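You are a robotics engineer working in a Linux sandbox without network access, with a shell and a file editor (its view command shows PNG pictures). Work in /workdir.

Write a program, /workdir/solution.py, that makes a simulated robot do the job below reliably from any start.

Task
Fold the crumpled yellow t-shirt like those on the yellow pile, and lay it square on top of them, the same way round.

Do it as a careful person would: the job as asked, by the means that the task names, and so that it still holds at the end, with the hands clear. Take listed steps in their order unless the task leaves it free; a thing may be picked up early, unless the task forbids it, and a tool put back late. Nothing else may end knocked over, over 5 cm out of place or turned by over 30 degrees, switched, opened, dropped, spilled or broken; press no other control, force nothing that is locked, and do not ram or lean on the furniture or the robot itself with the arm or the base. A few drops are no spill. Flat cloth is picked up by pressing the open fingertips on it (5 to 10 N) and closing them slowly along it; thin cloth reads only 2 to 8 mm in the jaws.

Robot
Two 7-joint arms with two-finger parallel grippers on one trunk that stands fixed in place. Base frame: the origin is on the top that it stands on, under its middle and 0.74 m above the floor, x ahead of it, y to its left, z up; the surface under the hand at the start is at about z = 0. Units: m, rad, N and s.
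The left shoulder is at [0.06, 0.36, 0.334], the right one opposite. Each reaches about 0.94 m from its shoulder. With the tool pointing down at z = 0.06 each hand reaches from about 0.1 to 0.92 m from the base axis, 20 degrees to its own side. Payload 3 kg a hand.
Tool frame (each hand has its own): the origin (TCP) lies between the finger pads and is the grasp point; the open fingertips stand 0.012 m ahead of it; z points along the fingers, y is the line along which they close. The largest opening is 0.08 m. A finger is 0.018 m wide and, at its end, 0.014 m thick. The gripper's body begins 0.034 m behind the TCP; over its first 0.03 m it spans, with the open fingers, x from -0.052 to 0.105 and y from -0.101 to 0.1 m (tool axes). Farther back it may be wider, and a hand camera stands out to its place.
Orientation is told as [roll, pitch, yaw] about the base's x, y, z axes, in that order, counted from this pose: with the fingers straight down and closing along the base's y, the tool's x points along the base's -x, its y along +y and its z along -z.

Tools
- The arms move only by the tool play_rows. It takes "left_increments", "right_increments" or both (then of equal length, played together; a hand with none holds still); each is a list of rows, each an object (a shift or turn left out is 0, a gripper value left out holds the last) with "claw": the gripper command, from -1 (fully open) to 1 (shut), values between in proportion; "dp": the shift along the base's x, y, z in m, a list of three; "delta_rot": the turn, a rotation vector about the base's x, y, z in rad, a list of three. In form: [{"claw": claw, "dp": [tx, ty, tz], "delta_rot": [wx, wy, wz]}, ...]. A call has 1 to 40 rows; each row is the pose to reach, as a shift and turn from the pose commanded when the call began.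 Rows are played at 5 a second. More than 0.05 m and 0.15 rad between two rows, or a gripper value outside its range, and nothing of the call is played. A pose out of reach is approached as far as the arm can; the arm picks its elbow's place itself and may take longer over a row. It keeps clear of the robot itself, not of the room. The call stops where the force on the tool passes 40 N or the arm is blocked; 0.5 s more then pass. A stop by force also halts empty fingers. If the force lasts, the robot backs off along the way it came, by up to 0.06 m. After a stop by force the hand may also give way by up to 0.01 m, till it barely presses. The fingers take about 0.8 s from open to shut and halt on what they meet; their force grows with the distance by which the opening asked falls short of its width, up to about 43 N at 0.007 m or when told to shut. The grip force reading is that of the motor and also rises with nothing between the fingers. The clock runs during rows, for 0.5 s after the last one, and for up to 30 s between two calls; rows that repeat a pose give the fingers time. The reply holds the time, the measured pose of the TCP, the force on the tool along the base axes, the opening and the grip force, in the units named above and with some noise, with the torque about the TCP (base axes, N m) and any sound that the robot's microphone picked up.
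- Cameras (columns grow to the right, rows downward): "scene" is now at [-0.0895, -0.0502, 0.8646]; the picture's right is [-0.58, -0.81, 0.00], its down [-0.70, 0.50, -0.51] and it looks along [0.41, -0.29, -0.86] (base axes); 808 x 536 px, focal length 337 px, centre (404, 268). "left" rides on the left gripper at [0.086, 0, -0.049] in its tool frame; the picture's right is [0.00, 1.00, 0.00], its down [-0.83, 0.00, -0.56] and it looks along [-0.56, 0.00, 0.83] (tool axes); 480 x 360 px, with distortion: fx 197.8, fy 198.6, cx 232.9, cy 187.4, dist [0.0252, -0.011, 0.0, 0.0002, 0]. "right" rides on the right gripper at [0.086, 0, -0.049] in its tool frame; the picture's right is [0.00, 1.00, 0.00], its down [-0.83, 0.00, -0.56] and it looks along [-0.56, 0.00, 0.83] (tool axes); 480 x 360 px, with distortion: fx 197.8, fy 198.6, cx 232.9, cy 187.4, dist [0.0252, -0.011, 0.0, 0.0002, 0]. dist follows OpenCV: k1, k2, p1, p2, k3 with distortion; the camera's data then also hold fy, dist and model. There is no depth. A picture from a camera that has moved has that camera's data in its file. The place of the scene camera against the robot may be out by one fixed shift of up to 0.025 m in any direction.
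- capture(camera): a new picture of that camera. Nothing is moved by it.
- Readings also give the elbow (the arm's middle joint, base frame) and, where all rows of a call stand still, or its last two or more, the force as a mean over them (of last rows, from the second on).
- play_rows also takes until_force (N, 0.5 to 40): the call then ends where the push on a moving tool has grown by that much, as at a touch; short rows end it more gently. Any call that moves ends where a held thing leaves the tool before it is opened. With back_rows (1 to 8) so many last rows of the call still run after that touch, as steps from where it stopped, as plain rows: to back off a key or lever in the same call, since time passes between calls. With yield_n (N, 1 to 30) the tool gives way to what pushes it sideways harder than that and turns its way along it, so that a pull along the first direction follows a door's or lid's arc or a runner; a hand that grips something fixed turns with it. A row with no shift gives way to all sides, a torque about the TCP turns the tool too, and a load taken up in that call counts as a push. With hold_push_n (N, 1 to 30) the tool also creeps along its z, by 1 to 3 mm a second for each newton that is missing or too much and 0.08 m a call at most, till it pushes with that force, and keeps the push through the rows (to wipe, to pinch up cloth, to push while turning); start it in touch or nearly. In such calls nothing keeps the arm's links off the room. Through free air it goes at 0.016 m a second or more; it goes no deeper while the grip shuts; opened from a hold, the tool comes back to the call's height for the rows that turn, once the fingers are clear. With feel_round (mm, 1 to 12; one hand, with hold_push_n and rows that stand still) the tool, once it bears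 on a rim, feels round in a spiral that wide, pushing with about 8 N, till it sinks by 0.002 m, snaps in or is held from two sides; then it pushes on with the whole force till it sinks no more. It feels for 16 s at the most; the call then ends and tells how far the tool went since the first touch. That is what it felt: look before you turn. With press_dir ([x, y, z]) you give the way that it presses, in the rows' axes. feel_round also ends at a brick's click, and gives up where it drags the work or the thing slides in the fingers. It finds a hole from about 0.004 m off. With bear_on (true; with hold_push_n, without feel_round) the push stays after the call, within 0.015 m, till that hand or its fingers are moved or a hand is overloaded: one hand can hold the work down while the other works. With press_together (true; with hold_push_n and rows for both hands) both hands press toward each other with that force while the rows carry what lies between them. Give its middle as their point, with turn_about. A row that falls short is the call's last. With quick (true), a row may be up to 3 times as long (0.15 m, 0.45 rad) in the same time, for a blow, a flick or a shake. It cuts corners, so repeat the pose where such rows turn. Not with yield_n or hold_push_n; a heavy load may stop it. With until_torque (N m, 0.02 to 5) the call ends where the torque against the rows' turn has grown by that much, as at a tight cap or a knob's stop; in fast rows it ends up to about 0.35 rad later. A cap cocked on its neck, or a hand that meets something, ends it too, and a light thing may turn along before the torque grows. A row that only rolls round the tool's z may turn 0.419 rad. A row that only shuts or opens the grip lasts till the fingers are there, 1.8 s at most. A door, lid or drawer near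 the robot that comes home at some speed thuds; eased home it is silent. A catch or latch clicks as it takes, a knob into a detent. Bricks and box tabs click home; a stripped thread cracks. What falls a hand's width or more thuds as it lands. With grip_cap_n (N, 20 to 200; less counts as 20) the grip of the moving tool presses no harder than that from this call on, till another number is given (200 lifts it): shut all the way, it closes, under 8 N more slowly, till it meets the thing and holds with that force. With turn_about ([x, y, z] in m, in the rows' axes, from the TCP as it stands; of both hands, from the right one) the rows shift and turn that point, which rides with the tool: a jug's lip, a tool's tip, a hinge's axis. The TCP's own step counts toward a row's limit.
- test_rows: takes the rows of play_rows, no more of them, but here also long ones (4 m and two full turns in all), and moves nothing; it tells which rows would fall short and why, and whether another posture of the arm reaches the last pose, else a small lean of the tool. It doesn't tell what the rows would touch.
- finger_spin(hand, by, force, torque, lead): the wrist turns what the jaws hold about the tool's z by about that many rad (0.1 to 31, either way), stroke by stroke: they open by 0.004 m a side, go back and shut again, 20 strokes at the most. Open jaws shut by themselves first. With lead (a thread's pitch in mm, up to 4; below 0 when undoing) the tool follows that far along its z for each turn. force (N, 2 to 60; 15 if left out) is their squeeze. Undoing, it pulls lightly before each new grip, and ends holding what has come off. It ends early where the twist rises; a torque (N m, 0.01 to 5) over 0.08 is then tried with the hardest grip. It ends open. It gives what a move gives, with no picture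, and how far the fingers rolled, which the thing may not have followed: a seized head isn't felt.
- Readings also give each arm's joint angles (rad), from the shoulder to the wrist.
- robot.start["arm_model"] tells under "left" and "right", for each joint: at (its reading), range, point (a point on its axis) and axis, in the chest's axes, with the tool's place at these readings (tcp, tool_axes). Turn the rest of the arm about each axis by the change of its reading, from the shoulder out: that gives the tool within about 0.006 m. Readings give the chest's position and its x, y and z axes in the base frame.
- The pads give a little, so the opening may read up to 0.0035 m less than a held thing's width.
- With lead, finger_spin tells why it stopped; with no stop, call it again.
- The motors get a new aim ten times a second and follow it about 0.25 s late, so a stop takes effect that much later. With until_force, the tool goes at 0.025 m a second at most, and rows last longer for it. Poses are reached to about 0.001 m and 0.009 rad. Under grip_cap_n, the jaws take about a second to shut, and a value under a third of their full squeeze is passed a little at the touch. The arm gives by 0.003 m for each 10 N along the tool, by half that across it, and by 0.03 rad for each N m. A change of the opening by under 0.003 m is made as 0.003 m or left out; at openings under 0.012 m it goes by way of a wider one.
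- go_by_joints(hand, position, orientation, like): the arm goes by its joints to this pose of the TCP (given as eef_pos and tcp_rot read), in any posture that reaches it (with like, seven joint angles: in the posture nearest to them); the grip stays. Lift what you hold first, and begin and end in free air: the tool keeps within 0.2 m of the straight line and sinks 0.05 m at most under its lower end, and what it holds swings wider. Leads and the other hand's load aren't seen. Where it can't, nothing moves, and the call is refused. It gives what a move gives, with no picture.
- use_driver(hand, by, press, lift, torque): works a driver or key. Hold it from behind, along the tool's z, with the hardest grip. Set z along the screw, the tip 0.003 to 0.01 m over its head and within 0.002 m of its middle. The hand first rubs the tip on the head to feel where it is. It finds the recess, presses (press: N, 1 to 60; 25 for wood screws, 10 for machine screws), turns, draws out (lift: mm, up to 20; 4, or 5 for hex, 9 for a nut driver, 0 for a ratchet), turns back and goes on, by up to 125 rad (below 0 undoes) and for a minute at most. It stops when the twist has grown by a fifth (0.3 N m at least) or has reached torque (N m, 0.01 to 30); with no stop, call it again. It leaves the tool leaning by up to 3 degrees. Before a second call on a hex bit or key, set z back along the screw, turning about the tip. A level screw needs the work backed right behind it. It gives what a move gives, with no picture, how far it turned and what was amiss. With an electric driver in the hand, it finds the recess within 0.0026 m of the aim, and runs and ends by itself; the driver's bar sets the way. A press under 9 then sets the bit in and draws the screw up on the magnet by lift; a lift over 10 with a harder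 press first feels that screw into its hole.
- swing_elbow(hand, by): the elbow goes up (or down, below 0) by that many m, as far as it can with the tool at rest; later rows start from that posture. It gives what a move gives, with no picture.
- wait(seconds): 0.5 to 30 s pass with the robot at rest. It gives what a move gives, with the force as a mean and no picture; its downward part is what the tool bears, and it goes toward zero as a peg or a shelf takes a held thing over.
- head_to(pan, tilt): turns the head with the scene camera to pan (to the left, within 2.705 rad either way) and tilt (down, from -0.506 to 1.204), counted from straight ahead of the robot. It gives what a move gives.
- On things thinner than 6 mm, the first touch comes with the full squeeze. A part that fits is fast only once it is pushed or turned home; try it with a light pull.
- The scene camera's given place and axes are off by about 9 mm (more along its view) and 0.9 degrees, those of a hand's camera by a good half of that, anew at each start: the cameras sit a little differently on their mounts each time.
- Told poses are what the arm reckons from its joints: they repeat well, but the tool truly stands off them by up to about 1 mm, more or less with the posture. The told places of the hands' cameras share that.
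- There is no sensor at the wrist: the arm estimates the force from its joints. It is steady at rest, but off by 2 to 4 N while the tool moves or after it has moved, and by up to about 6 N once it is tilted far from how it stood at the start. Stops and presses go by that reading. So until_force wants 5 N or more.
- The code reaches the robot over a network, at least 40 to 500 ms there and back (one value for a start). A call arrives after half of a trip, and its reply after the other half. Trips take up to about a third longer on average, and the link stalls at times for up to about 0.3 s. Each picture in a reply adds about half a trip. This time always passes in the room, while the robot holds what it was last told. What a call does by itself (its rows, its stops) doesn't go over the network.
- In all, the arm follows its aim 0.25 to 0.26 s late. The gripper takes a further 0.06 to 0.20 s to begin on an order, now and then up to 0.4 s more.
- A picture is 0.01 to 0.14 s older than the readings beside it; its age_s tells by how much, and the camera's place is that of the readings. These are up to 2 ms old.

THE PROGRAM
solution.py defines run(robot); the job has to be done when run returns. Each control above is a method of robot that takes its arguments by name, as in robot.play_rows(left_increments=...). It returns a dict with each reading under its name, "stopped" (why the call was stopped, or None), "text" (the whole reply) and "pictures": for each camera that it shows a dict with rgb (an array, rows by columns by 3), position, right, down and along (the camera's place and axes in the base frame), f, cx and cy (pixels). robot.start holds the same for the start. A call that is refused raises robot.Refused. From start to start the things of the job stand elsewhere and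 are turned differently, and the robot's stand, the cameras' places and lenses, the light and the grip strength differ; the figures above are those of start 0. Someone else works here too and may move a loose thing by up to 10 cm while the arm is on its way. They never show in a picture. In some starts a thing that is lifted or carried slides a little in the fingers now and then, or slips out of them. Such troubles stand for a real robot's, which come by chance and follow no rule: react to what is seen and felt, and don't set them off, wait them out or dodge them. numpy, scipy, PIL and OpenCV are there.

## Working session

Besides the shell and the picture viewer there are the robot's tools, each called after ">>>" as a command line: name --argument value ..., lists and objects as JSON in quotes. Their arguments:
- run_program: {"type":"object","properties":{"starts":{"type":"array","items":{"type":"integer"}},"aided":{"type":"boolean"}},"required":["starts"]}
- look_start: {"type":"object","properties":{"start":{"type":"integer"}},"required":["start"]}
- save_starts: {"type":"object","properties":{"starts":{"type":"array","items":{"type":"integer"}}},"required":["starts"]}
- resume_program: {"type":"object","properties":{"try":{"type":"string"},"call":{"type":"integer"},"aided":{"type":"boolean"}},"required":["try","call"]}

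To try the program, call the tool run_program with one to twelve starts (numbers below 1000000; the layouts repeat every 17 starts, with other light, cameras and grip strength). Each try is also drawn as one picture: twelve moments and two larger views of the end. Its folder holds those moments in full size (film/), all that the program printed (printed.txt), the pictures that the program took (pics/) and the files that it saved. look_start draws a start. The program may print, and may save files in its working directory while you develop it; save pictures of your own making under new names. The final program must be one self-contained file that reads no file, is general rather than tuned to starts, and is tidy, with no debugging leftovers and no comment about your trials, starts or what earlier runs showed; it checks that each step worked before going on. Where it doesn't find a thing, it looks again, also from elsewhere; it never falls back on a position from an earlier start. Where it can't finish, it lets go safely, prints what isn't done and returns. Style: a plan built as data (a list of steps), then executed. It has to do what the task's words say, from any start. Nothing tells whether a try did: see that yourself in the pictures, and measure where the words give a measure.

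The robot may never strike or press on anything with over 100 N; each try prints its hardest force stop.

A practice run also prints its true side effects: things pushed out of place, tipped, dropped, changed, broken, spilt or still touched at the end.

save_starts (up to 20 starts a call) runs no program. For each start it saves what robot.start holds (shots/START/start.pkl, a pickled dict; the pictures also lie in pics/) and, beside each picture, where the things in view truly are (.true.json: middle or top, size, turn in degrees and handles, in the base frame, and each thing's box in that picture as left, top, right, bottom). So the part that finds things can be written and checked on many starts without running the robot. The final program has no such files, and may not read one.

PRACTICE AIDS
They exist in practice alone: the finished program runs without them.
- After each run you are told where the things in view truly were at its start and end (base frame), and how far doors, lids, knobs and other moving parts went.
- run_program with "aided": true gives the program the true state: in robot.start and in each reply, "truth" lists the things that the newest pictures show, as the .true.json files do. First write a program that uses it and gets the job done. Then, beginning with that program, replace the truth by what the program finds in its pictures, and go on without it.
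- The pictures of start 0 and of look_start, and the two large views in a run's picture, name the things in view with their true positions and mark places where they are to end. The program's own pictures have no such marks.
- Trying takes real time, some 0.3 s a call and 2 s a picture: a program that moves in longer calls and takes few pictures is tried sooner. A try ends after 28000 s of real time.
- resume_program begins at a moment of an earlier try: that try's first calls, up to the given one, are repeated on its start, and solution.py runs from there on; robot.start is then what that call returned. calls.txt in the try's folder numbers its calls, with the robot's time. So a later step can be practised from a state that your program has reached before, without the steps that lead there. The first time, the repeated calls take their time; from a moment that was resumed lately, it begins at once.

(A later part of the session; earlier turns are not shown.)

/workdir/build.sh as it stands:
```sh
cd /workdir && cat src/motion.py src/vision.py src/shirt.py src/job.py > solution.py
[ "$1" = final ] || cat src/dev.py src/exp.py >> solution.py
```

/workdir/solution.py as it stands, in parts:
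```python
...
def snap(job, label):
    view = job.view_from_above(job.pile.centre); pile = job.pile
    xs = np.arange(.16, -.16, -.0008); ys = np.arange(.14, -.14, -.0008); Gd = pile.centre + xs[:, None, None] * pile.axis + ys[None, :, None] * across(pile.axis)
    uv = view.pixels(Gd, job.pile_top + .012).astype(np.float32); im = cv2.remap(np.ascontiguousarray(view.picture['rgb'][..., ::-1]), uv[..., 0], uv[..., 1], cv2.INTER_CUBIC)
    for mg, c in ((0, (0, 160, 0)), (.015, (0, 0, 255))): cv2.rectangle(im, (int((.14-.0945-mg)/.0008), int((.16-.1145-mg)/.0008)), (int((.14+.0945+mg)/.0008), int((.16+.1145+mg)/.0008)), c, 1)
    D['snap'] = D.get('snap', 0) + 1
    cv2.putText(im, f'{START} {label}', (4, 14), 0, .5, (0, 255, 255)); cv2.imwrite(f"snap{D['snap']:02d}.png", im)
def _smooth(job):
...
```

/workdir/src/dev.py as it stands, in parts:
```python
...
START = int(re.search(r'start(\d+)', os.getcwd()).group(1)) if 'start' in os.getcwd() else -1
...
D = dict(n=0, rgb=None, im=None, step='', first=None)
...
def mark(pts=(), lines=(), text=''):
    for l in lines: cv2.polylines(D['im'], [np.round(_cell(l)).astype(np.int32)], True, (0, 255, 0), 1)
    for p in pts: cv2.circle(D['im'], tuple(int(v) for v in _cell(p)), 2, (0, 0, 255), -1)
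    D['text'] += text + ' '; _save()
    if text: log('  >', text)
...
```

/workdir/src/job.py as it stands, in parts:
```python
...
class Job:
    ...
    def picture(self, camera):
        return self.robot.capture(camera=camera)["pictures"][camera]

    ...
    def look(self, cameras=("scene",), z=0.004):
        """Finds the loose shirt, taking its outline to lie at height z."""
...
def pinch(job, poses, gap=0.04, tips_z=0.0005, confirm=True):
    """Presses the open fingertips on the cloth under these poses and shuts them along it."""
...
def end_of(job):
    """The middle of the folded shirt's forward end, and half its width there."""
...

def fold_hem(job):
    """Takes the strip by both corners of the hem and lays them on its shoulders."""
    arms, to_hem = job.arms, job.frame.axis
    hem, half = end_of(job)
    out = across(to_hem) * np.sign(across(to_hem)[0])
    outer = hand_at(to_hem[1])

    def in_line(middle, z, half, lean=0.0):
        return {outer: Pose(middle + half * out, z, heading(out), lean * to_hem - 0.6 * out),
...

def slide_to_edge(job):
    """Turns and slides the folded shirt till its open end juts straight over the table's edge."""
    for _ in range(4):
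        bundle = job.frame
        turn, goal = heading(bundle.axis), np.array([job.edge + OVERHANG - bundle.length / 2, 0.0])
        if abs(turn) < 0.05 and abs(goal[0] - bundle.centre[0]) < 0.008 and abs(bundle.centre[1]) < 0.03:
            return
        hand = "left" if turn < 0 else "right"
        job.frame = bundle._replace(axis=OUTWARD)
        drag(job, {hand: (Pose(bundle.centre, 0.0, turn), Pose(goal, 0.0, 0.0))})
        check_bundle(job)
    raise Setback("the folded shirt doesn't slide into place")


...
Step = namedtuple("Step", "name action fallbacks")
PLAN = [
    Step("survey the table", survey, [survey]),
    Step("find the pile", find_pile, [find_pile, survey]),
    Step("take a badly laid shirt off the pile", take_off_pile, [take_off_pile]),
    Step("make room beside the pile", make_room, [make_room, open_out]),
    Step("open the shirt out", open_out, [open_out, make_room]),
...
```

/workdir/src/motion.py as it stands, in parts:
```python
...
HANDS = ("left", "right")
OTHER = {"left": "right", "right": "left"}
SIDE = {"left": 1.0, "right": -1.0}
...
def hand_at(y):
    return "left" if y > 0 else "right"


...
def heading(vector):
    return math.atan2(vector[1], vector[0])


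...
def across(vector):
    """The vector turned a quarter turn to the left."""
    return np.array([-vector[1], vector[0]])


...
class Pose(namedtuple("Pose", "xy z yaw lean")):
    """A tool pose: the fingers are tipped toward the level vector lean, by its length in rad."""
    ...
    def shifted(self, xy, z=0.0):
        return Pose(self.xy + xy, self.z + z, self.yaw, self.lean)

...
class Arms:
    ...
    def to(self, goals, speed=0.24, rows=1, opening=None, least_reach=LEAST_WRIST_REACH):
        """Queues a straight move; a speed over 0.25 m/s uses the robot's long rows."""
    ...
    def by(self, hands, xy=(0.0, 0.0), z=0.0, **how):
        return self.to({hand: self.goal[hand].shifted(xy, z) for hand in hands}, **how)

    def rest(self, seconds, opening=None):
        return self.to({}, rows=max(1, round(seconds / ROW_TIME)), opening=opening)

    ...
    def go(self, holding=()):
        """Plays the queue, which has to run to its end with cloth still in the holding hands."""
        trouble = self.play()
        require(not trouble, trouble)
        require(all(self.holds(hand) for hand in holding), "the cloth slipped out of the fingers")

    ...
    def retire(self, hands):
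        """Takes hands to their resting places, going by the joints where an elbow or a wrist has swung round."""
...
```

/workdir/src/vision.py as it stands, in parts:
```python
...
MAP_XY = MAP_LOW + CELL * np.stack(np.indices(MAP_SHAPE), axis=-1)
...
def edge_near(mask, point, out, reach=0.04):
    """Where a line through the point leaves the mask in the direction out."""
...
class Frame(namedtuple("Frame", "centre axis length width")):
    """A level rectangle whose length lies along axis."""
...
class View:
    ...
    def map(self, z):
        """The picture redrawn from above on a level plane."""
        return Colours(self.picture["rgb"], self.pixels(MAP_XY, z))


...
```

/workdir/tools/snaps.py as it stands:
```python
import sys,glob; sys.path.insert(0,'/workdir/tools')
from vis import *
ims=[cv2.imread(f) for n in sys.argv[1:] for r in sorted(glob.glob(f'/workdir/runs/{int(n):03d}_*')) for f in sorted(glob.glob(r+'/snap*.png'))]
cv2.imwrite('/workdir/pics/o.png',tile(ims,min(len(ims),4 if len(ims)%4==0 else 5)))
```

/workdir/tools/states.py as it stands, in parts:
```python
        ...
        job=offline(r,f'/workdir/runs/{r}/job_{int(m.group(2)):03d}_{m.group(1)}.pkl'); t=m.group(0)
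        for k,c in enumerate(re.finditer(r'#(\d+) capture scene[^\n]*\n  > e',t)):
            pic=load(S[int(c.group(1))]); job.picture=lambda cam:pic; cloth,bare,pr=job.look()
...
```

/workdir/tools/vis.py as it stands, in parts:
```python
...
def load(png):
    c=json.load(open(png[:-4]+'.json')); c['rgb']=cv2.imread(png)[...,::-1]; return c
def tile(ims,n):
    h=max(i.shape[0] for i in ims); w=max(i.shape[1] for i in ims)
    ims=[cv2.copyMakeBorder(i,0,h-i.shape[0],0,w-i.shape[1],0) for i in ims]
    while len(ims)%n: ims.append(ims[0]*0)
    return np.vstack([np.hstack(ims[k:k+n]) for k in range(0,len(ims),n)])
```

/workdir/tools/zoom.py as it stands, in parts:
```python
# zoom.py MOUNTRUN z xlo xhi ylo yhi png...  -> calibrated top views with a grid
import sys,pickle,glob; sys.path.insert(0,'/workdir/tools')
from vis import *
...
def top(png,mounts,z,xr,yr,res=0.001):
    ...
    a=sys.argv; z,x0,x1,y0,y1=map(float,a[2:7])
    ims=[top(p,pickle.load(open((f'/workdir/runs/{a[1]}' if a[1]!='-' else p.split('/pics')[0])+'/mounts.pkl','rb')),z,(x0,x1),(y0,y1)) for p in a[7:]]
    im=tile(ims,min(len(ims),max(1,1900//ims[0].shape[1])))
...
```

>>> resume_program --try "046_start68" --call 150

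```text
start 68: the program ran to its end; ended at 428 s after 33 calls; force stops 0; side effects: tee pile was pushed out of place; picture: runs/052_start68/film.png
truly, at the start (base frame, m): yellow t-shirt middle [0.245, -0.162, 0.026], its own corners (two of the hem, then the upper outer ends) [[0.227, -0.155, 0.001], [0.26, -0.213, 0.001], [0.281, -0.25, 0.005], [0.181, -0.087, 0.001]], the middle of its top edge [0.243, -0.277, 0.001], 24% lying open; folded yellow t-shirt middle [0.255, 0.205, 0.031], turned 91.0 degrees
truly, at the end (base frame, m): yellow t-shirt middle [0.284, 0.368, 0.053], its own corners (two of the hem, then the upper outer ends) [[0.169, 0.327, 0.054], [0.174, 0.413, 0.058], [0.264, 0.323, 0.05], [0.263, 0.411, 0.057]], the middle of its top edge [0.187, 0.355, 0.048], 28% lying open; folded yellow t-shirt middle [0.275, 0.37, 0.031], turned 95.0 degrees; folded yellow t-shirt middle [0.261, 0.373, 0.01], turned 87.0 degrees
Couldn't jump: jump
Couldn't smooth the collar: a hand fell short
```

```bash
cd /workdir; python3 tools/snaps.py 51 52; grep -hv "stops so far\|capture\|^        q" runs/051_*/log.txt runs/052_*/log.txt | cut -c1-130 | grep -v "^#" | awk '/== smooth/{f=0} /== lay/{f=1} f'
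```

```text
== lay_on_pile after call 0 clock 0
  > 0.208x0.186 +0.003 -0.006 -0.8
   centre [ 0.437  -0.0024]
hang 0.18616030302349873 half 0.07481802382301238
      l [0.5647, 0.0711, 0.0248] [-1.026, -0.154, -1.325] F[2.7, -0.9, 1.0] w0.0695 g0.1
      r [0.5629, -0.0787, 0.0248] [1.021, -0.161, 1.304] F[0.0, -1.9, -1.7] w0.0699 g0.2
      l [0.5199, 0.0709, 0.011] [-1.025, -0.155, -1.325] F[2.6, -1.2, -1.3] w0.0695 g0.1
      r [0.518, -0.0787, 0.0109] [1.019, -0.161, 1.304] F[2.2, -1.5, -2.2] w0.0699 g0.0
      l [0.5204, 0.0707, 0.0107] [-1.026, -0.149, -1.325] F[5.3, -1.2, 0.4] w0.0087 g37.9
      r [0.5194, -0.079, 0.0123] [1.019, -0.162, 1.304] F[3.5, -1.5, -0.1] w0.0078 g8.8
      l [0.4395, 0.0731, 0.2628] [-0.215, -0.292, -1.52] F[1.1, -0.2, -0.6] w0.007 g30.5
      r [0.4381, -0.0806, 0.2633] [0.211, -0.296, 1.496] F[-0.9, 0.7, -1.3] w0.007 g4.2
      l [0.4406, 0.0761, 0.2625] [-0.215, -0.292, -1.52] F[0.3, -1.8, 0.7] w0.007 g30.4
      r [0.4379, -0.0839, 0.263] [0.211, -0.296, 1.496] F[0.0, 2.0, -1.2] w0.007 g4.3
      l [0.4402, 0.0785, 0.2627] [-0.215, -0.293, -1.52] F[0.5, -5.3, 2.0] w0.007 g30.5
      r [0.4379, -0.0864, 0.2625] [0.211, -0.298, 1.495] F[1.2, 4.7, -1.4] w0.007 g4.5
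      l [0.4319, 0.4355, 0.2626] [-0.004, -0.297, -1.539] F[0.7, -5.2, 1.7] w0.007 g30.2
      r [0.4372, 0.2703, 0.2636] [-0.002, -0.307, 1.598] F[-0.5, 4.0, -0.5] w0.007 g4.4
      l [0.2608, 0.4294, 0.1011] [-0.008, -0.892, -1.532] F[-0.9, -5.9, -1.3] w0.007 g30.2
      r [0.2659, 0.2652, 0.1025] [-0.004, -0.307, 1.598] F[0.5, 4.9, 0.5] w0.007 g4.8
      l [0.2605, 0.481, 0.1318] [-0.009, -0.897, -1.529] F[-1.5, -3.4, -0.8] w0.0697 g0.1
      r [0.2662, 0.2139, 0.1315] [-0.004, -0.304, 1.6] F[-1.2, -0.1, -0.5] w0.0699 g0.1
      l [0.3108, 0.4799, 0.2117] [-0.009, -0.899, -1.531] F[-1.9, -2.7, 0.3] w0.0697 g0.0
      r [0.3998, -0.3002, 0.2598] [-0.003, -0.002, 1.571] F[-1.4, 2.3, 0.0] w0.0699 g0.1
== lay_on_pile after call 0 clock 0
  > 0.214x0.186 +0.003 -0.007 -1.7
   centre [ 0.3911 -0.0003]
hang 0.18819848545869952 half 0.07503596118441733
      l [0.5191, 0.0728, 0.0247] [-1.021, -0.157, -1.344] F[-1.1, -1.1, -4.8] w0.0701 g0.1
      r [0.5143, -0.0778, 0.0252] [1.021, -0.159, 1.286] F[1.4, -1.0, -0.5] w0.0703 g0.0
      l [0.4744, 0.073, 0.0111] [-1.019, -0.159, -1.344] F[0.0, -1.3, -4.8] w0.0701 g0.1
      r [0.4703, -0.0777, 0.0108] [1.021, -0.159, 1.286] F[1.8, 0.1, -1.2] w0.0703 g0.1
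      l [0.4744, 0.0726, 0.0121] [-1.026, -0.157, -1.344] F[-1.3, -1.3, -2.6] w0.0091 g8.3
      r [0.47, -0.0771, 0.0123] [1.026, -0.159, 1.286] F[0.6, -0.6, 3.6] w0.0079 g21.6
      l [0.3942, 0.075, 0.2648] [-0.216, -0.293, -1.536] F[0.6, 0.1, -2.3] w0.0084 g6.8
      r [0.39, -0.0798, 0.265] [0.215, -0.296, 1.48] F[1.9, -0.1, -1.0] w0.0074 g20.5
      l [0.394, 0.0778, 0.2647] [-0.216, -0.293, -1.536] F[2.3, -1.3, -1.4] w0.0084 g7.0
      r [0.3897, -0.0827, 0.2648] [0.215, -0.296, 1.48] F[1.5, 1.2, -0.9] w0.0074 g20.1
      l [0.395, 0.0805, 0.2646] [-0.216, -0.295, -1.536] F[0.5, -2.6, -2.9] w0.0084 g6.7
      r [0.3896, -0.0851, 0.2647] [0.215, -0.298, 1.48] F[1.4, 2.4, -0.5] w0.0074 g20.2
      l [0.3994, 0.4632, 0.265] [-0.005, -0.298, -1.489] F[1.8, -2.4, -0.7] w0.0084 g6.4
      r [0.4118, 0.2976, 0.2649] [0.002, -0.299, 1.642] F[0.2, 1.9, 0.3] w0.0074 g20.4
      l [0.229, 0.4496, 0.1015] [-0.001, -0.934, -1.489] F[4.1, -0.6, -0.9] w0.0084 g6.8
      r [0.2411, 0.2846, 0.1023] [0.002, -0.301, 1.647] F[1.5, 2.2, 0.6] w0.0074 g20.1
      l [0.2284, 0.5002, 0.1319] [-0.001, -0.937, -1.489] F[3.7, 1.6, -2.0] w0.0701 g0.1
      r [0.2411, 0.2334, 0.1315] [0.004, -0.302, 1.648] F[1.3, 0.3, -1.2] w0.0698 g0.0
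      l [0.2789, 0.4999, 0.2116] [-0.005, -0.939, -1.494] F[2.9, 2.7, -2.1] w0.0701 g0.0
      r [0.3997, -0.3001, 0.2602] [0.004, -0.005, 1.571] F[0.9, 0.3, -0.3] w0.0698 g0.0
```

View /workdir/pics/o.png

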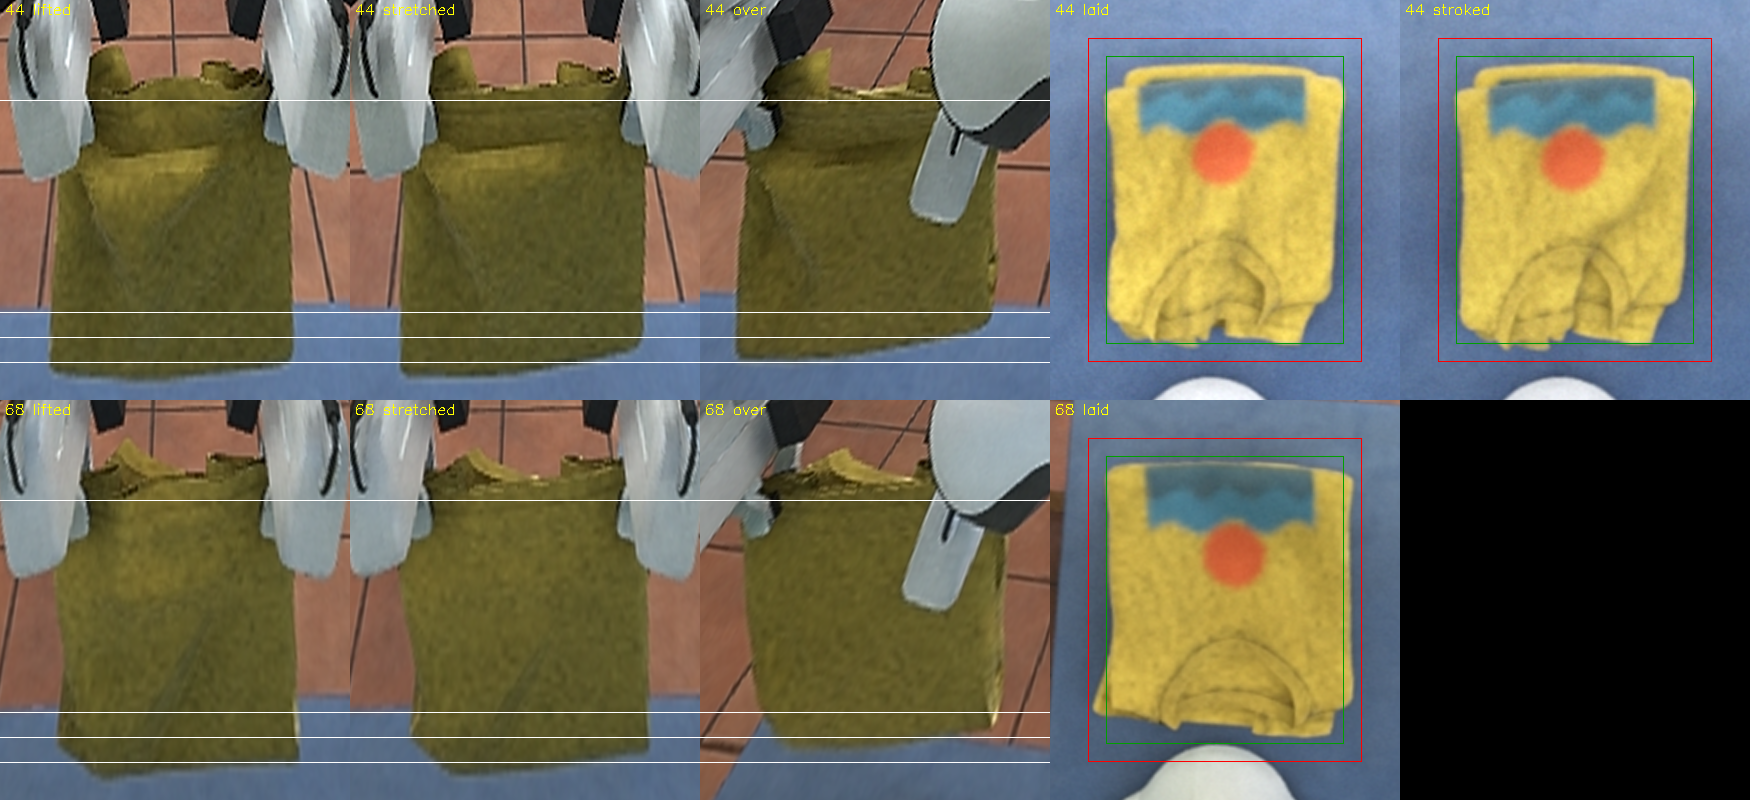

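```bash
cd /workdir && cat > tools/bundles.py <<'E'
import sys,glob,re,cv2,pickle
sys.path.insert(0,'/workdir/tools')
from zoom import *
ims=[]
for r in sorted(sum([glob.glob(f'/workdir/runs/{int(n):03d}_*') for n in sys.argv[1:]],[])):
    log=open(r+'/log.txt').read()
    fs=sorted(glob.glob(r+'/pics/*_scene.png')); off=len(fs)-log.count('capture scene')
    for m in re.finditer(r'== check_bundle after call (\d+)',log):
        seg=log[:m.start()].rsplit('==',1)[1]
        if 'fold_hem' not in seg[:20]: continue
        k=log[:m.start()].count('capture scene')
        res=re.search(r'  > (.*)',log[m.start():]).group(1)
        x,y=map(float,re.search(r'centre \[\s*([-\d.]+)\s+([-\d.]+)',log[m.start():]).groups())
        im=top(fs[off+k],pickle.load(open(r+'/mounts.pkl','rb')),0.012,(x-.125,x+.125),(y-.14,y+.13),0.00072)[:345,:372]
        g=im.astype(np.float32); m0=np.median(g[120:220,120:250],axis=(0,1)); im=np.clip((g/m0-1)*1.8*np.array([60,170,190])+np.array([60,170,190]),0,255).astype(np.uint8)
        cv2.putText(im,res,(40,30),0,.5,(0,255,255)); ims.append(im)
cv2.imwrite('/workdir/pics/o.png',tile(ims,min(5,len(ims))))
E
python3 tools/bundles.py 45 46
```

```text
(no output)
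```

View /workdir/pics/o.png

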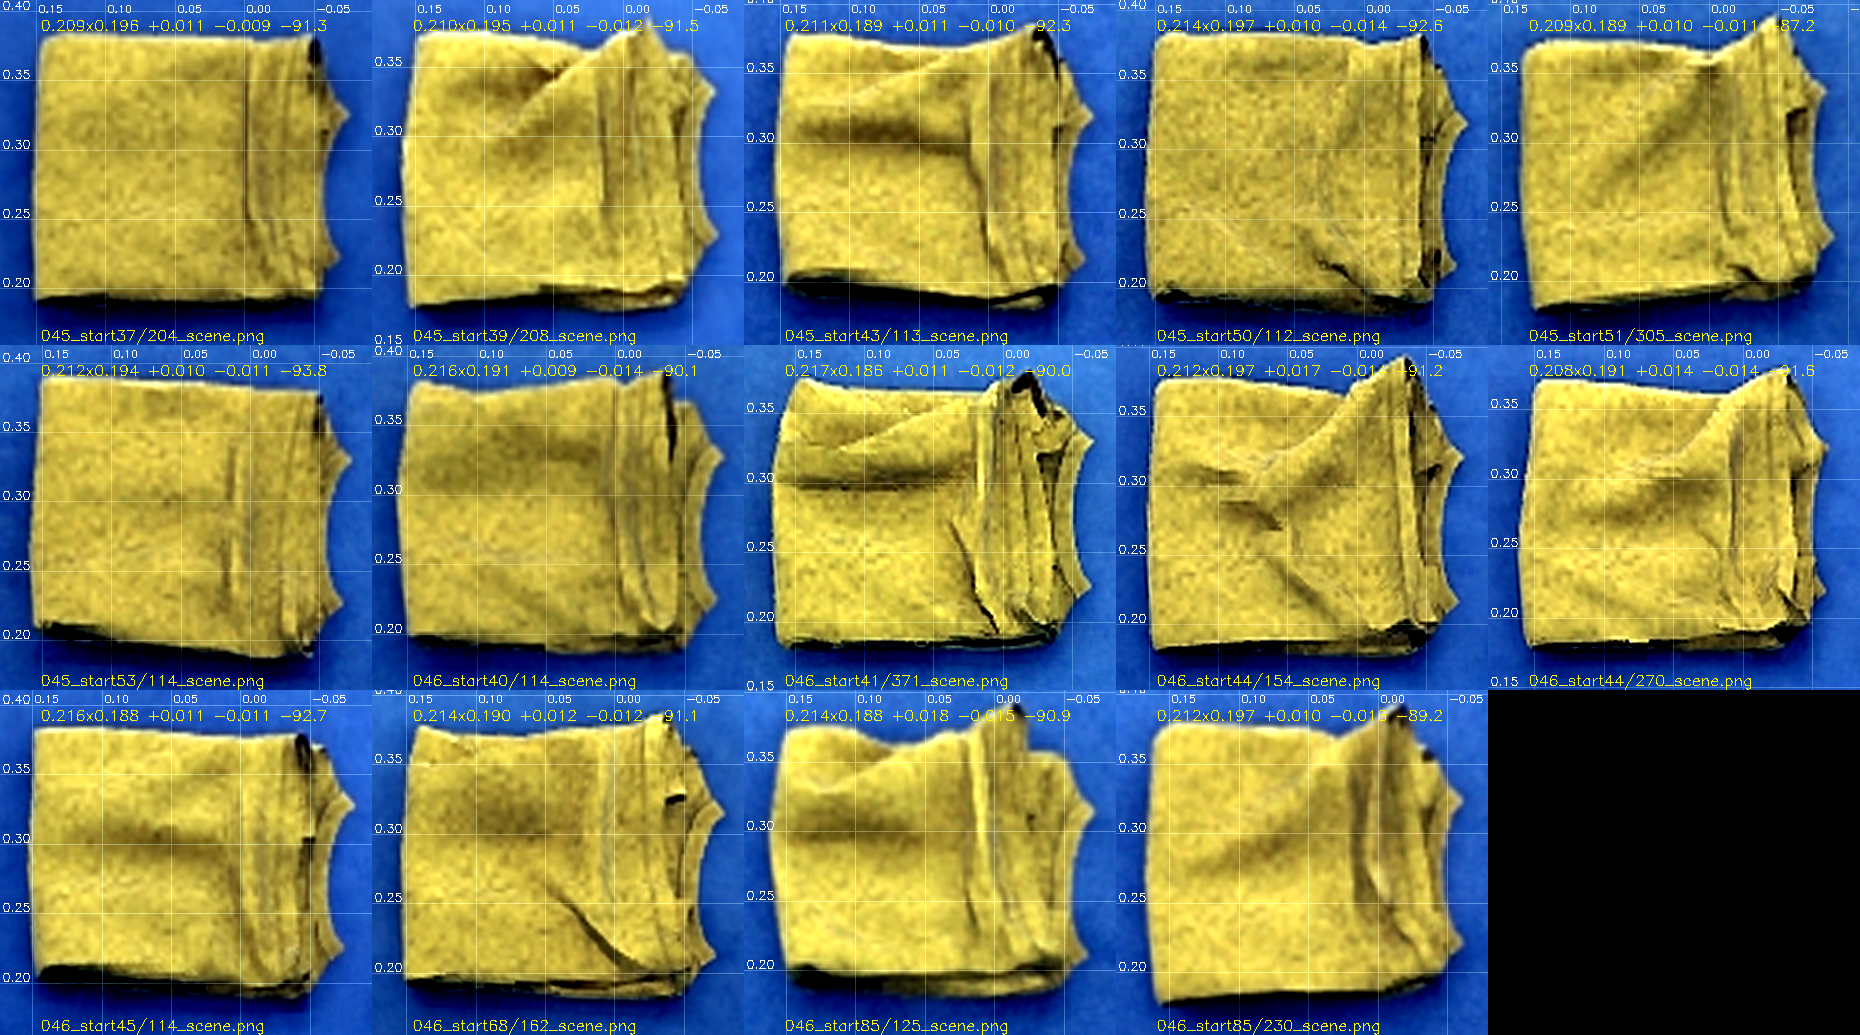

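```bash
cd /workdir && cp src/exp.py old/exp_lay.py && cat > src/exp.py <<'E'
PATIENCE = 1
RESUME = {85: '046_start85/job_095_fold_hem.pkl', 44: '046_start44/job_121_fold_hem.pkl', 43: '045_start43/job_084_fold_hem.pkl'}[START]
STOP_AT = ('slide_to_edge',)
def shots(job, label, cams=('left',)):
    job.arms.rest(0.2).go()
    for c in cams:
        im = np.ascontiguousarray(job.picture(c)['rgb'][..., ::-1])
        im = cv2.resize(im[30:330, 90:390], (375, 375), interpolation=cv2.INTER_CUBIC)
        D['snap'] = D.get('snap', 0) + 1
        cv2.putText(im, f'{START} {label} {c}', (4, 14), 0, .5, (0, 255, 255)); cv2.imwrite(f"snap{D['snap']:02d}.png", im)
def hem2(job):
    job.look(z=0.007)
    arms, to_hem = job.arms, job.frame.axis
    hem, half = end_of(job)
    out = across(to_hem) * np.sign(across(to_hem)[0])
    outer = hand_at(to_hem[1])

    def in_line(middle, z, half, lean=0.0):
        return {outer: Pose(middle + half * out, z, heading(out), lean * to_hem - 0.6 * out),
                OTHER[outer]: Pose(middle - half * out, z, heading(out), lean * to_hem)}

    hem, over = hem - 0.009 * to_hem, in_line(hem - 0.009 * to_hem, 0.12, half - 0.016)
    arms.to({outer: over[outer].shifted(0.05 * out + 0.04 * to_hem, 0.02)}, speed=0.5)
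    pinch(job, over, tips_z=0.002)
    shots(job, 'pinched')
    half, height, top = half - 0.013, job.frame.length / 2 - 0.025, hem - 0.06 * to_hem
    arms.to(in_line(hem + 0.03 * to_hem, 0.12, half), speed=0.15).to(in_line(hem + 0.045 * to_hem, height + 0.025, half), speed=0.15)
    shots(job, 'up')
    arms.to(in_line(top, height, half), speed=0.15).rest(0.4).go(HANDS)
    cloth = job.look((outer,), 0.005).cloth
    shoulders = [edge_near(cloth, top - 0.21 * to_hem + way * 0.05 * out, -to_hem, 0.09) for way in (1, -1)]
    reach = (top - np.mean(shoulders, axis=0)) @ to_hem - 0.05
    for k, angle in enumerate(np.linspace(0.0, math.pi / 2, 6)[1:]):
        arms.to(in_line(top - reach * math.sin(angle) * to_hem, 0.04 + (height - 0.04) * math.cos(angle), half,
                        0.45 * math.sin(angle)), speed=0.12)
        if k: shots(job, f'arc{k}')
    job.frame = Frame(None, -to_hem, None, None)
    arms.rest(0.4, dict.fromkeys(HANDS, 0.03))
    shots(job, 'open')
    arms.by(HANDS, -0.035 * to_hem, 0.005, speed=0.1)
    shots(job, 'back')
    arms.by([outer], 0.04 * out, 0.075, speed=0.3)
    shots(job, 'off')
    arms.to({outer: Pose((0.45, 0.12 * SIDE[outer]), 0.2, -0.5 * SIDE[outer])}, speed=0.4)
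    arms.by([OTHER[outer]], 0.06 * out, 0.1, speed=0.3)
    job.arms.retire(HANDS)
    side_view(job)
def side_view(job):
    job.look(z=0.012); c = MAP_XY[job.sight.cloth].mean(0)
    job.arms.to({'right': Pose(c + [0.05, -0.19], 0.05, -math.pi / 2 + math.pi, (0.0, 0.0))._replace(yaw=-math.pi / 2 + math.pi)}, speed=0.4) if False else None
    job.arms.to({'left': Pose(c + [0.20, -0.08], 0.07, 0.0, (-0.9, 0.0))}, speed=0.4)
    shots(job, 'side'); job.arms.retire(HANDS)
hem2.__name__ = 'fold_hem'
PLAN[:] = [Step(s.name, hem2 if s.action is fold_hem else s.action, s.fallbacks) for s in PLAN]
fold_hem = hem2
E
sh build.sh
```

```text
(no output)
```

>>> resume_program --try "046_start85" --call 95

```text
start 85: the program ran to its end; ended at 298 s after 31 calls; force stops 1, the hardest at 40 N; side effects: tee pile was pushed out of place; picture: runs/053_start85/film.png
truly, at the start (base frame, m): yellow t-shirt middle [0.245, -0.162, 0.026], its own corners (two of the hem, then the upper outer ends) [[0.227, -0.155, 0.001], [0.26, -0.213, 0.001], [0.281, -0.25, 0.005], [0.181, -0.087, 0.001]], the middle of its top edge [0.243, -0.277, 0.001], 24% lying open
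truly, at the end (base frame, m): yellow t-shirt middle [0.279, 0.06, 0.012], its own corners (two of the hem, then the upper outer ends) [[0.244, -0.059, 0.007], [0.328, -0.048, 0.007], [0.22, 0.04, 0.012], [0.332, 0.039, 0.011]], the middle of its top edge [0.274, -0.049, 0.002], 27% lying open; folded yellow t-shirt middle [0.274, 0.372, 0.031], turned 93.0 degrees; folded yellow t-shirt middle [0.26, 0.374, 0.01], turned 87.0 degrees
Couldn't jump: jump
```

>>> resume_program --try "046_start44" --call 121

```text
start 44: the program ran to its end; ended at 328 s after 31 calls; force stops 0; side effects: none; picture: runs/054_start44/film.png
truly, at the start (base frame, m): yellow t-shirt middle [0.274, -0.002, 0.026], its own corners (two of the hem, then the upper outer ends) [[0.257, 0.004, 0.001], [0.291, -0.053, 0.001], [0.314, -0.088, 0.005], [0.207, 0.07, 0.001]], the middle of its top edge [0.277, -0.117, 0.001], 24% lying open
truly, at the end (base frame, m): yellow t-shirt middle [0.282, 0.057, 0.012], its own corners (two of the hem, then the upper outer ends) [[0.251, -0.053, 0.009], [0.339, -0.054, 0.01], [0.232, 0.052, 0.016], [0.314, 0.037, 0.007]], the middle of its top edge [0.281, -0.053, 0.002], 28% lying open; folded yellow t-shirt middle [0.305, 0.354, 0.031], turned 91.0 degrees; folded yellow t-shirt middle [0.295, 0.35, 0.01], turned 89.0 degrees
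Couldn't jump: jump
```

```bash
cd /workdir; python3 tools/snaps.py 53 54; grep -h "^  >\|^!!" runs/053_*/log.txt runs/054_*/log.txt
```

```text
!! Couldn't jump: jump
  > 0.209x0.189 +0.009 -0.010 -89.8
!! Couldn't jump: jump
  > 0.209x0.197 +0.012 -0.012 -89.8
```

View /workdir/pics/o.png

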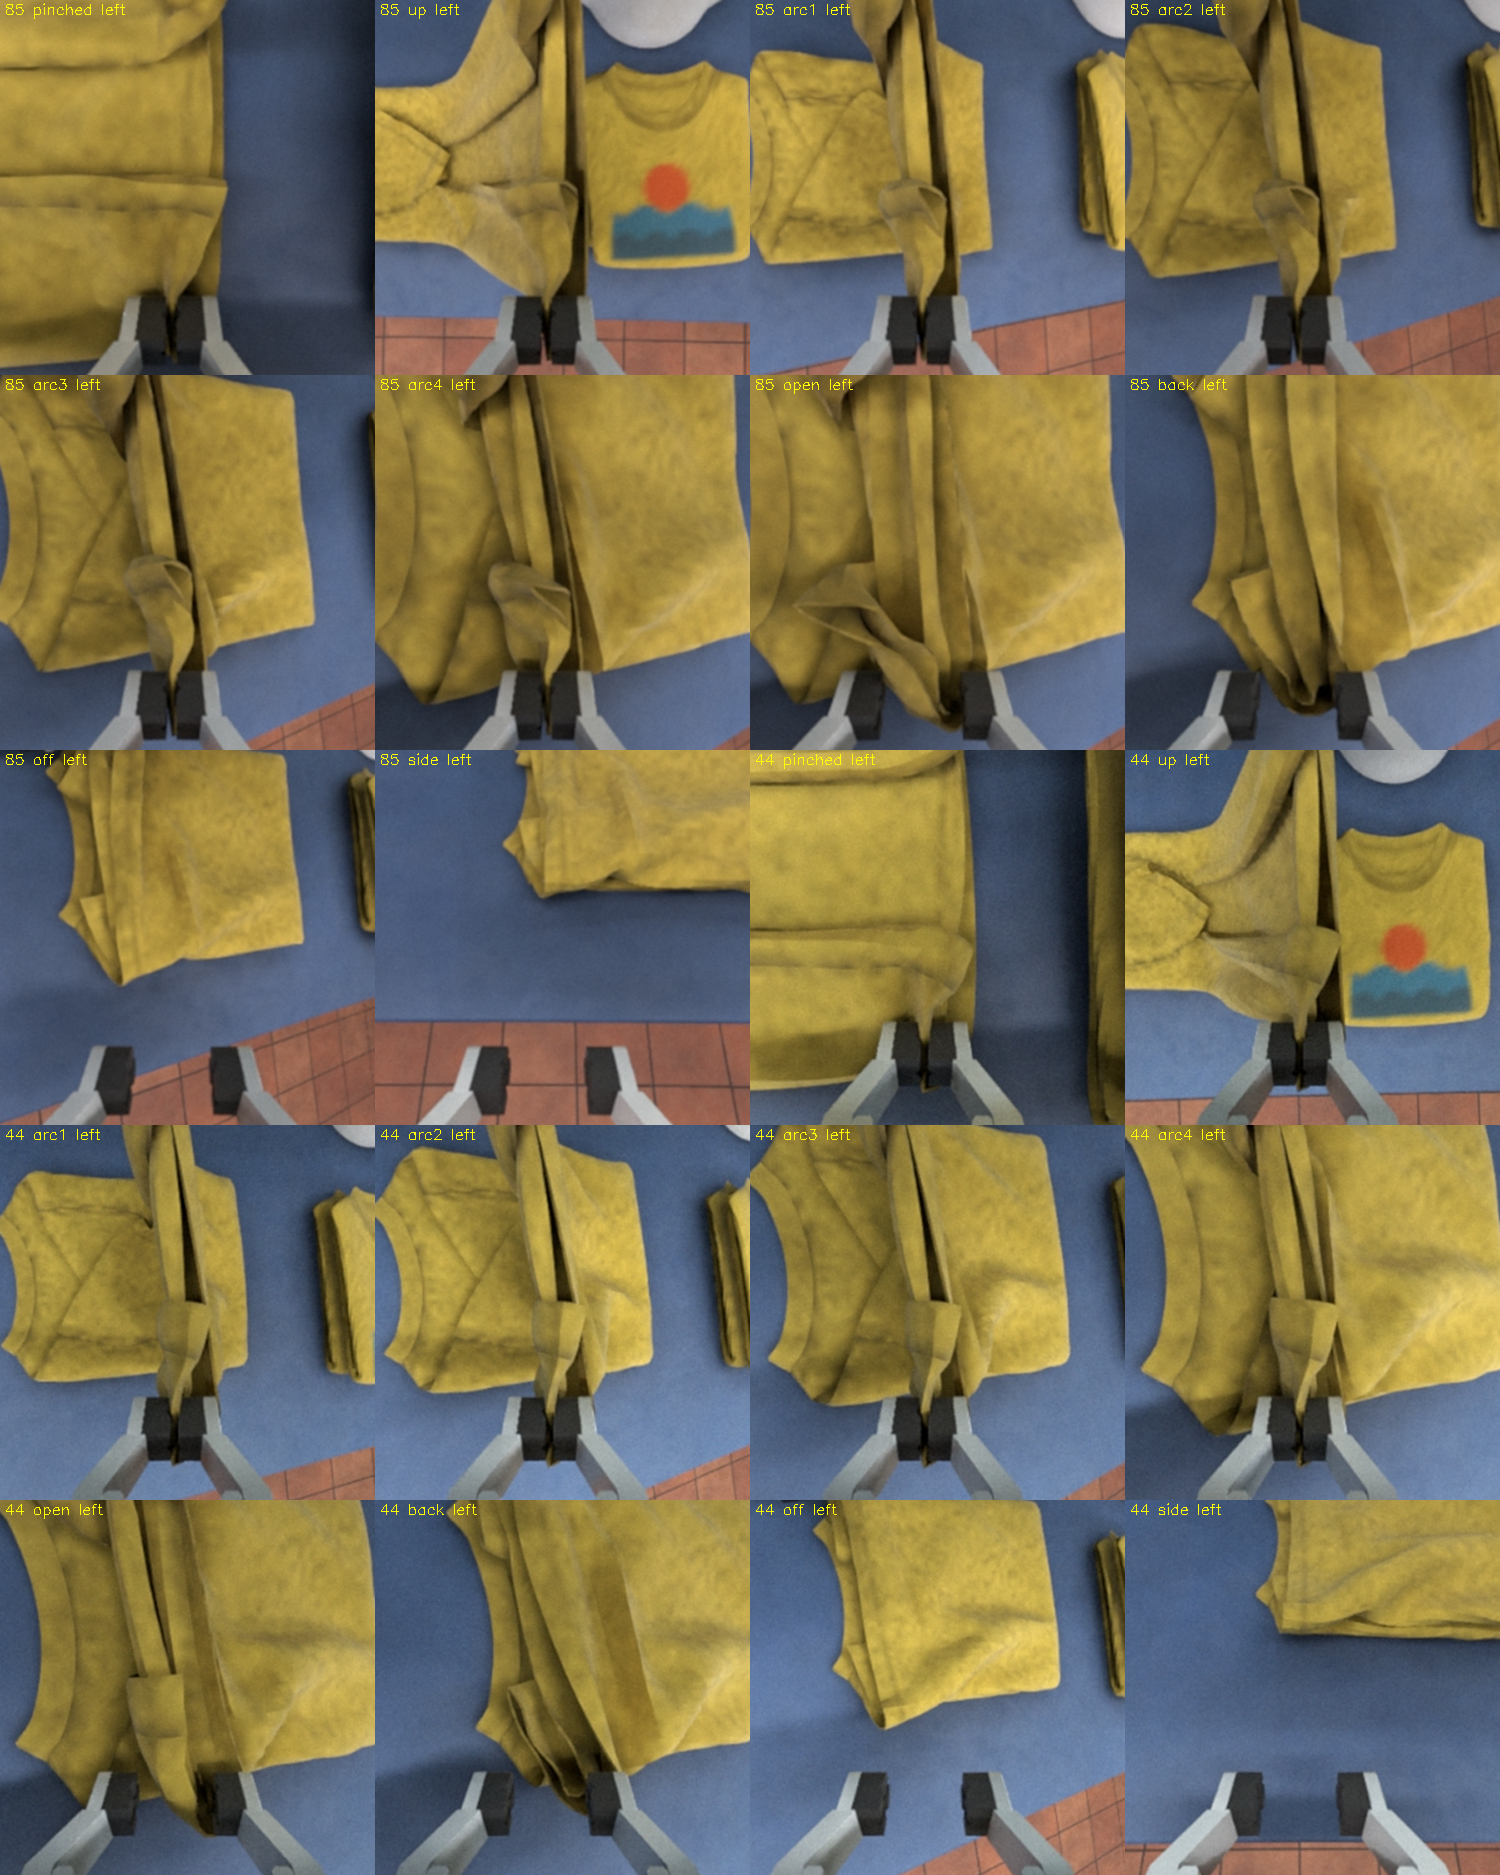

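```bash
cd /workdir && cp src/exp.py old/exp_hemshots.py && cat > src/exp.py <<'E'
PATIENCE = 1
RESUME = {85: '046_start85/job_095_fold_hem.pkl', 44: '046_start44/job_121_fold_hem.pkl', 43: '045_start43/job_084_fold_hem.pkl'}[START]
STOP_AT = ('slide_to_edge',)
P = dict(bulge=0.0, stretch=0.003, short=0.05, z=0.04, rise=0.005, inset=0.016)
def shots(job, label, cams=('left',)):
    job.arms.rest(0.2).go()
    for c in cams:
        im = np.ascontiguousarray(job.picture(c)['rgb'][..., ::-1])
        im = cv2.resize(im[30:330, 90:390], (375, 375), interpolation=cv2.INTER_CUBIC)
        D['snap'] = D.get('snap', 0) + 1
        cv2.putText(im, f'{START} {label} {c}', (4, 14), 0, .5, (0, 255, 255)); cv2.imwrite(f"snap{D['snap']:02d}.png", im)
def hem2(job):
    job.look(z=0.007); log(P)
    arms, to_hem = job.arms, job.frame.axis
    hem, half = end_of(job)
    out = across(to_hem) * np.sign(across(to_hem)[0])
    outer = hand_at(to_hem[1])

    def in_line(middle, z, half, lean=0.0):
        return {outer: Pose(middle + half * out, z, heading(out), lean * to_hem - 0.6 * out),
                OTHER[outer]: Pose(middle - half * out, z, heading(out), lean * to_hem)}

    hem, over = hem - 0.009 * to_hem, in_line(hem - 0.009 * to_hem, 0.12, half - P['inset'])
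    arms.to({outer: over[outer].shifted(0.05 * out + 0.04 * to_hem, 0.02)}, speed=0.5)
    pinch(job, over, tips_z=0.002)
    half, height, top = half - P['inset'] + P['stretch'], job.frame.length / 2 - 0.025, hem - 0.06 * to_hem
    arms.to(in_line(hem + 0.03 * to_hem, 0.12, half), speed=0.15).to(in_line(hem + 0.045 * to_hem, height + 0.025, half), speed=0.15)
    arms.to(in_line(top, height, half), speed=0.15).rest(0.4).go(HANDS)
    cloth = job.look((outer,), 0.005).cloth
    shoulders = [edge_near(cloth, top - 0.21 * to_hem + way * 0.05 * out, -to_hem, 0.09) for way in (1, -1)]
    reach = (top - np.mean(shoulders, axis=0)) @ to_hem - P['short']; log('reach', reach, 'height', height)
    for k, s in enumerate(np.linspace(0.0, 1.0, 6)[1:]):
        b = P['bulge']; x = (1 - b) * s + b * math.sin(s * math.pi / 2); z = (1 - b) * (1 - s) + b * math.cos(s * math.pi / 2)
        arms.to(in_line(top - reach * x * to_hem, P['z'] + (height - P['z']) * z, half, 0.45 * x), speed=0.12)
        if k in (2, 4): shots(job, f'arc{k}')
    job.frame = Frame(None, -to_hem, None, None)
    arms.rest(0.4, dict.fromkeys(HANDS, 0.03))
    arms.by(HANDS, -0.035 * to_hem, P['rise'], speed=0.1)
    arms.by([outer], 0.04 * out, 0.075, speed=0.3)
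    shots(job, 'off')
    arms.to({outer: Pose((0.45, 0.12 * SIDE[outer]), 0.2, -0.5 * SIDE[outer])}, speed=0.4)
    arms.by([OTHER[outer]], 0.06 * out, 0.1, speed=0.3)
    job.arms.retire(HANDS)
hem2.__name__ = 'fold_hem'
PLAN[:] = [Step(s.name, hem2 if s.action is fold_hem else s.action, s.fallbacks) for s in PLAN]
fold_hem = hem2
E
sh build.sh
cat > tools/hemcmp.sh <<'E'
cd /workdir; python3 tools/snaps.py "$@"; cp pics/o.png pics/a.png; python3 tools/bundles.py "$@"
python3 - <<'F'
import cv2,numpy as np
a,b=cv2.imread('/workdir/pics/a.png'),cv2.imread('/workdir/pics/o.png'); w=max(a.shape[1],b.shape[1])
cv2.imwrite('/workdir/pics/o.png',np.vstack([np.pad(i,((0,0),(0,w-i.shape[1]),(0,0))) for i in (a,b)]))
F
E
sed -i 's/4 if len(ims)%4==0 else 5/3 if len(ims)==6 else 4 if len(ims)%4==0 else 5/' tools/snaps.py
```

```text
(no output)
```

>>> resume_program --try "046_start85" --call 95

```text
start 85: the program ran to its end; ended at 288 s after 16 calls; force stops 0; side effects: tee pile was pushed out of place; picture: runs/055_start85/film.png
truly, at the start (base frame, m): yellow t-shirt middle [0.245, -0.162, 0.026], its own corners (two of the hem, then the upper outer ends) [[0.227, -0.155, 0.001], [0.26, -0.213, 0.001], [0.281, -0.25, 0.005], [0.181, -0.087, 0.001]], the middle of its top edge [0.243, -0.277, 0.001], 24% lying open
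truly, at the end (base frame, m): yellow t-shirt middle [0.275, 0.063, 0.012], its own corners (two of the hem, then the upper outer ends) [[0.253, -0.037, 0.01], [0.331, -0.014, 0.013], [0.213, 0.032, 0.01], [0.326, 0.029, 0.01]], the middle of its top edge [0.265, -0.057, 0.002], 28% lying open; folded yellow t-shirt middle [0.274, 0.372, 0.031], turned 93.0 degrees; folded yellow t-shirt middle [0.26, 0.374, 0.01], turned 87.0 degrees
Couldn't jump: jump
```

>>> resume_program --try "046_start44" --call 121

```text
start 44: the program ran to its end; ended at 319 s after 16 calls; force stops 0; side effects: none; picture: runs/056_start44/film.png
truly, at the start (base frame, m): yellow t-shirt middle [0.274, -0.002, 0.026], its own corners (two of the hem, then the upper outer ends) [[0.257, 0.004, 0.001], [0.291, -0.053, 0.001], [0.314, -0.088, 0.005], [0.207, 0.07, 0.001]], the middle of its top edge [0.277, -0.117, 0.001], 24% lying open
truly, at the end (base frame, m): yellow t-shirt middle [0.275, 0.059, 0.011], its own corners (two of the hem, then the upper outer ends) [[0.25, -0.044, 0.008], [0.337, -0.036, 0.026], [0.224, 0.043, 0.014], [0.308, 0.035, 0.007]], the middle of its top edge [0.277, -0.055, 0.002], 28% lying open; folded yellow t-shirt middle [0.306, 0.354, 0.031], turned 91.0 degrees; folded yellow t-shirt middle [0.295, 0.351, 0.01], turned 89.0 degrees
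Couldn't jump: jump
```

```bash
cd /workdir; sh tools/hemcmp.sh 55 56; grep -h "^  >\|^!!\|^reach" runs/055_*/log.txt runs/056_*/log.txt
```

```text
!! Couldn't jump: jump
reach 0.15000000000000008 height 0.18900454986670018
  > 0.220x0.193 +0.011 -0.019 -89.2
!! Couldn't jump: jump
reach 0.14775000000000005 height 0.18936615150615727
  > 0.214x0.203 +0.010 -0.019 -87.8
```

View /workdir/pics/o.png

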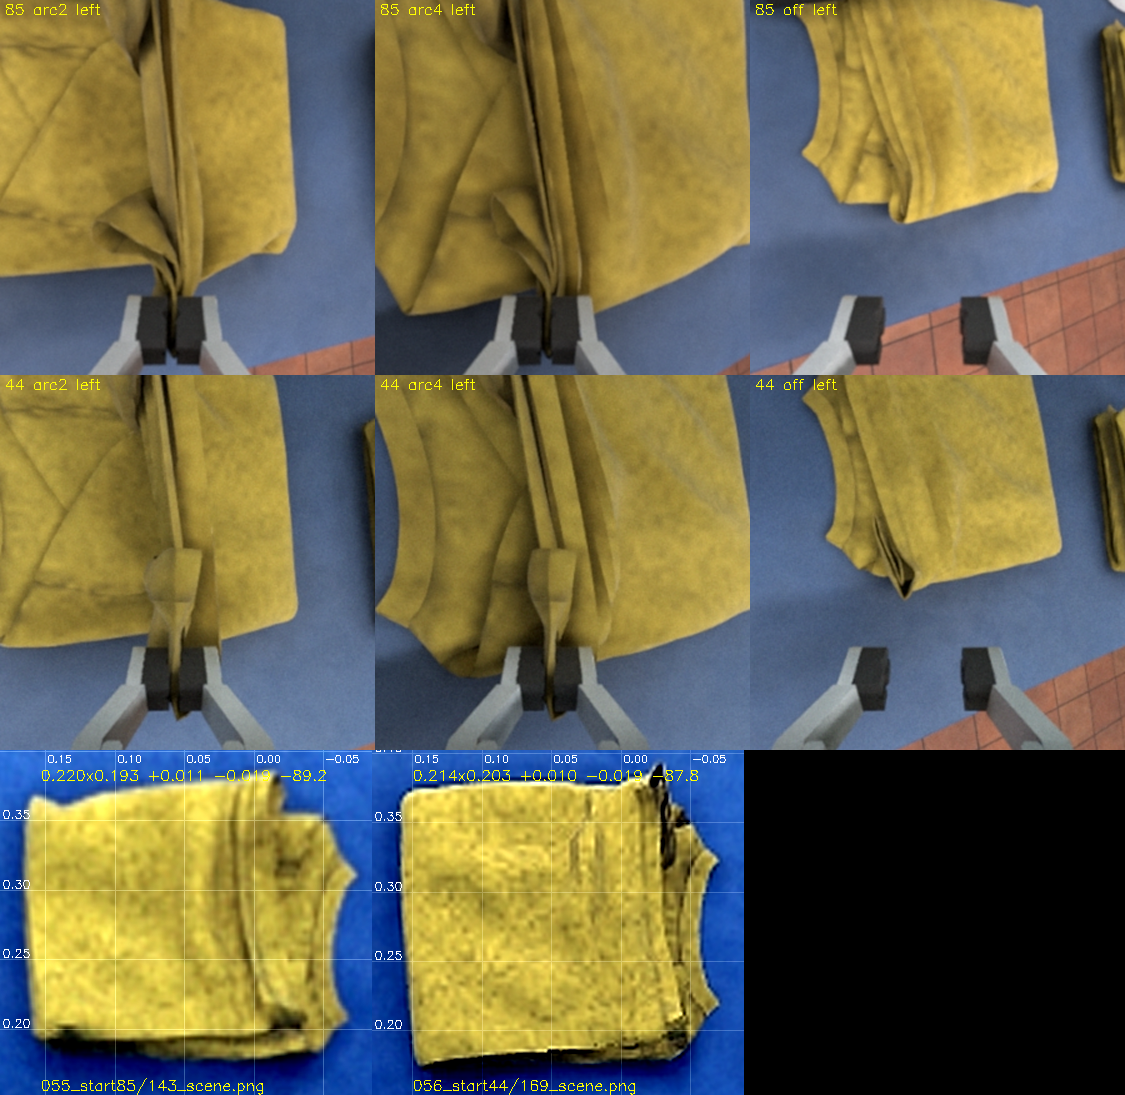

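```bash
cd /workdir && python3 - <<'E'
s=open('src/exp.py').read()
a=s.index("    shoulders = [edge_near"); b=s.index("    job.frame = Frame(None, -to_hem")
s=s[:a]+'''    shoulders = np.mean([edge_near(cloth, top - 0.21 * to_hem + way * 0.05 * out, -to_hem, 0.09) for way in (1, -1)], axis=0)
    sides = [edge_near(cloth, shoulders + 0.07 * to_hem + way * 0.09 * out, way * out) for way in (1, -1)]
    goal = np.mean(sides, axis=0) + (P['short'] - 0.07) * to_hem
    log('reach', (top - goal) @ to_hem, 'aside', (goal - top) @ out, 'width', (sides[0] - sides[1]) @ out, 'half', half); mark(sides + [shoulders, goal, top])
    for k, s in enumerate(np.linspace(0.0, 1.0, 6)[1:]):
        b = P['bulge']; x = (1 - b) * s + b * math.sin(s * math.pi / 2); z = (1 - b) * (1 - s) + b * math.cos(s * math.pi / 2)
        arms.to(in_line(top + x * (goal - top), P['z'] + (height - P['z']) * z, half, 0.45 * x), speed=0.12)
        if k in (2, 4): shots(job, f'arc{k}')
'''+s[b:]
s=s.replace("short=0.05, z=0.04, rise=0.005","short=0.03, z=0.04, rise=0.0")
open('src/exp.py','w').write(s)
E
sh build.sh
```

```text
(no output)
```

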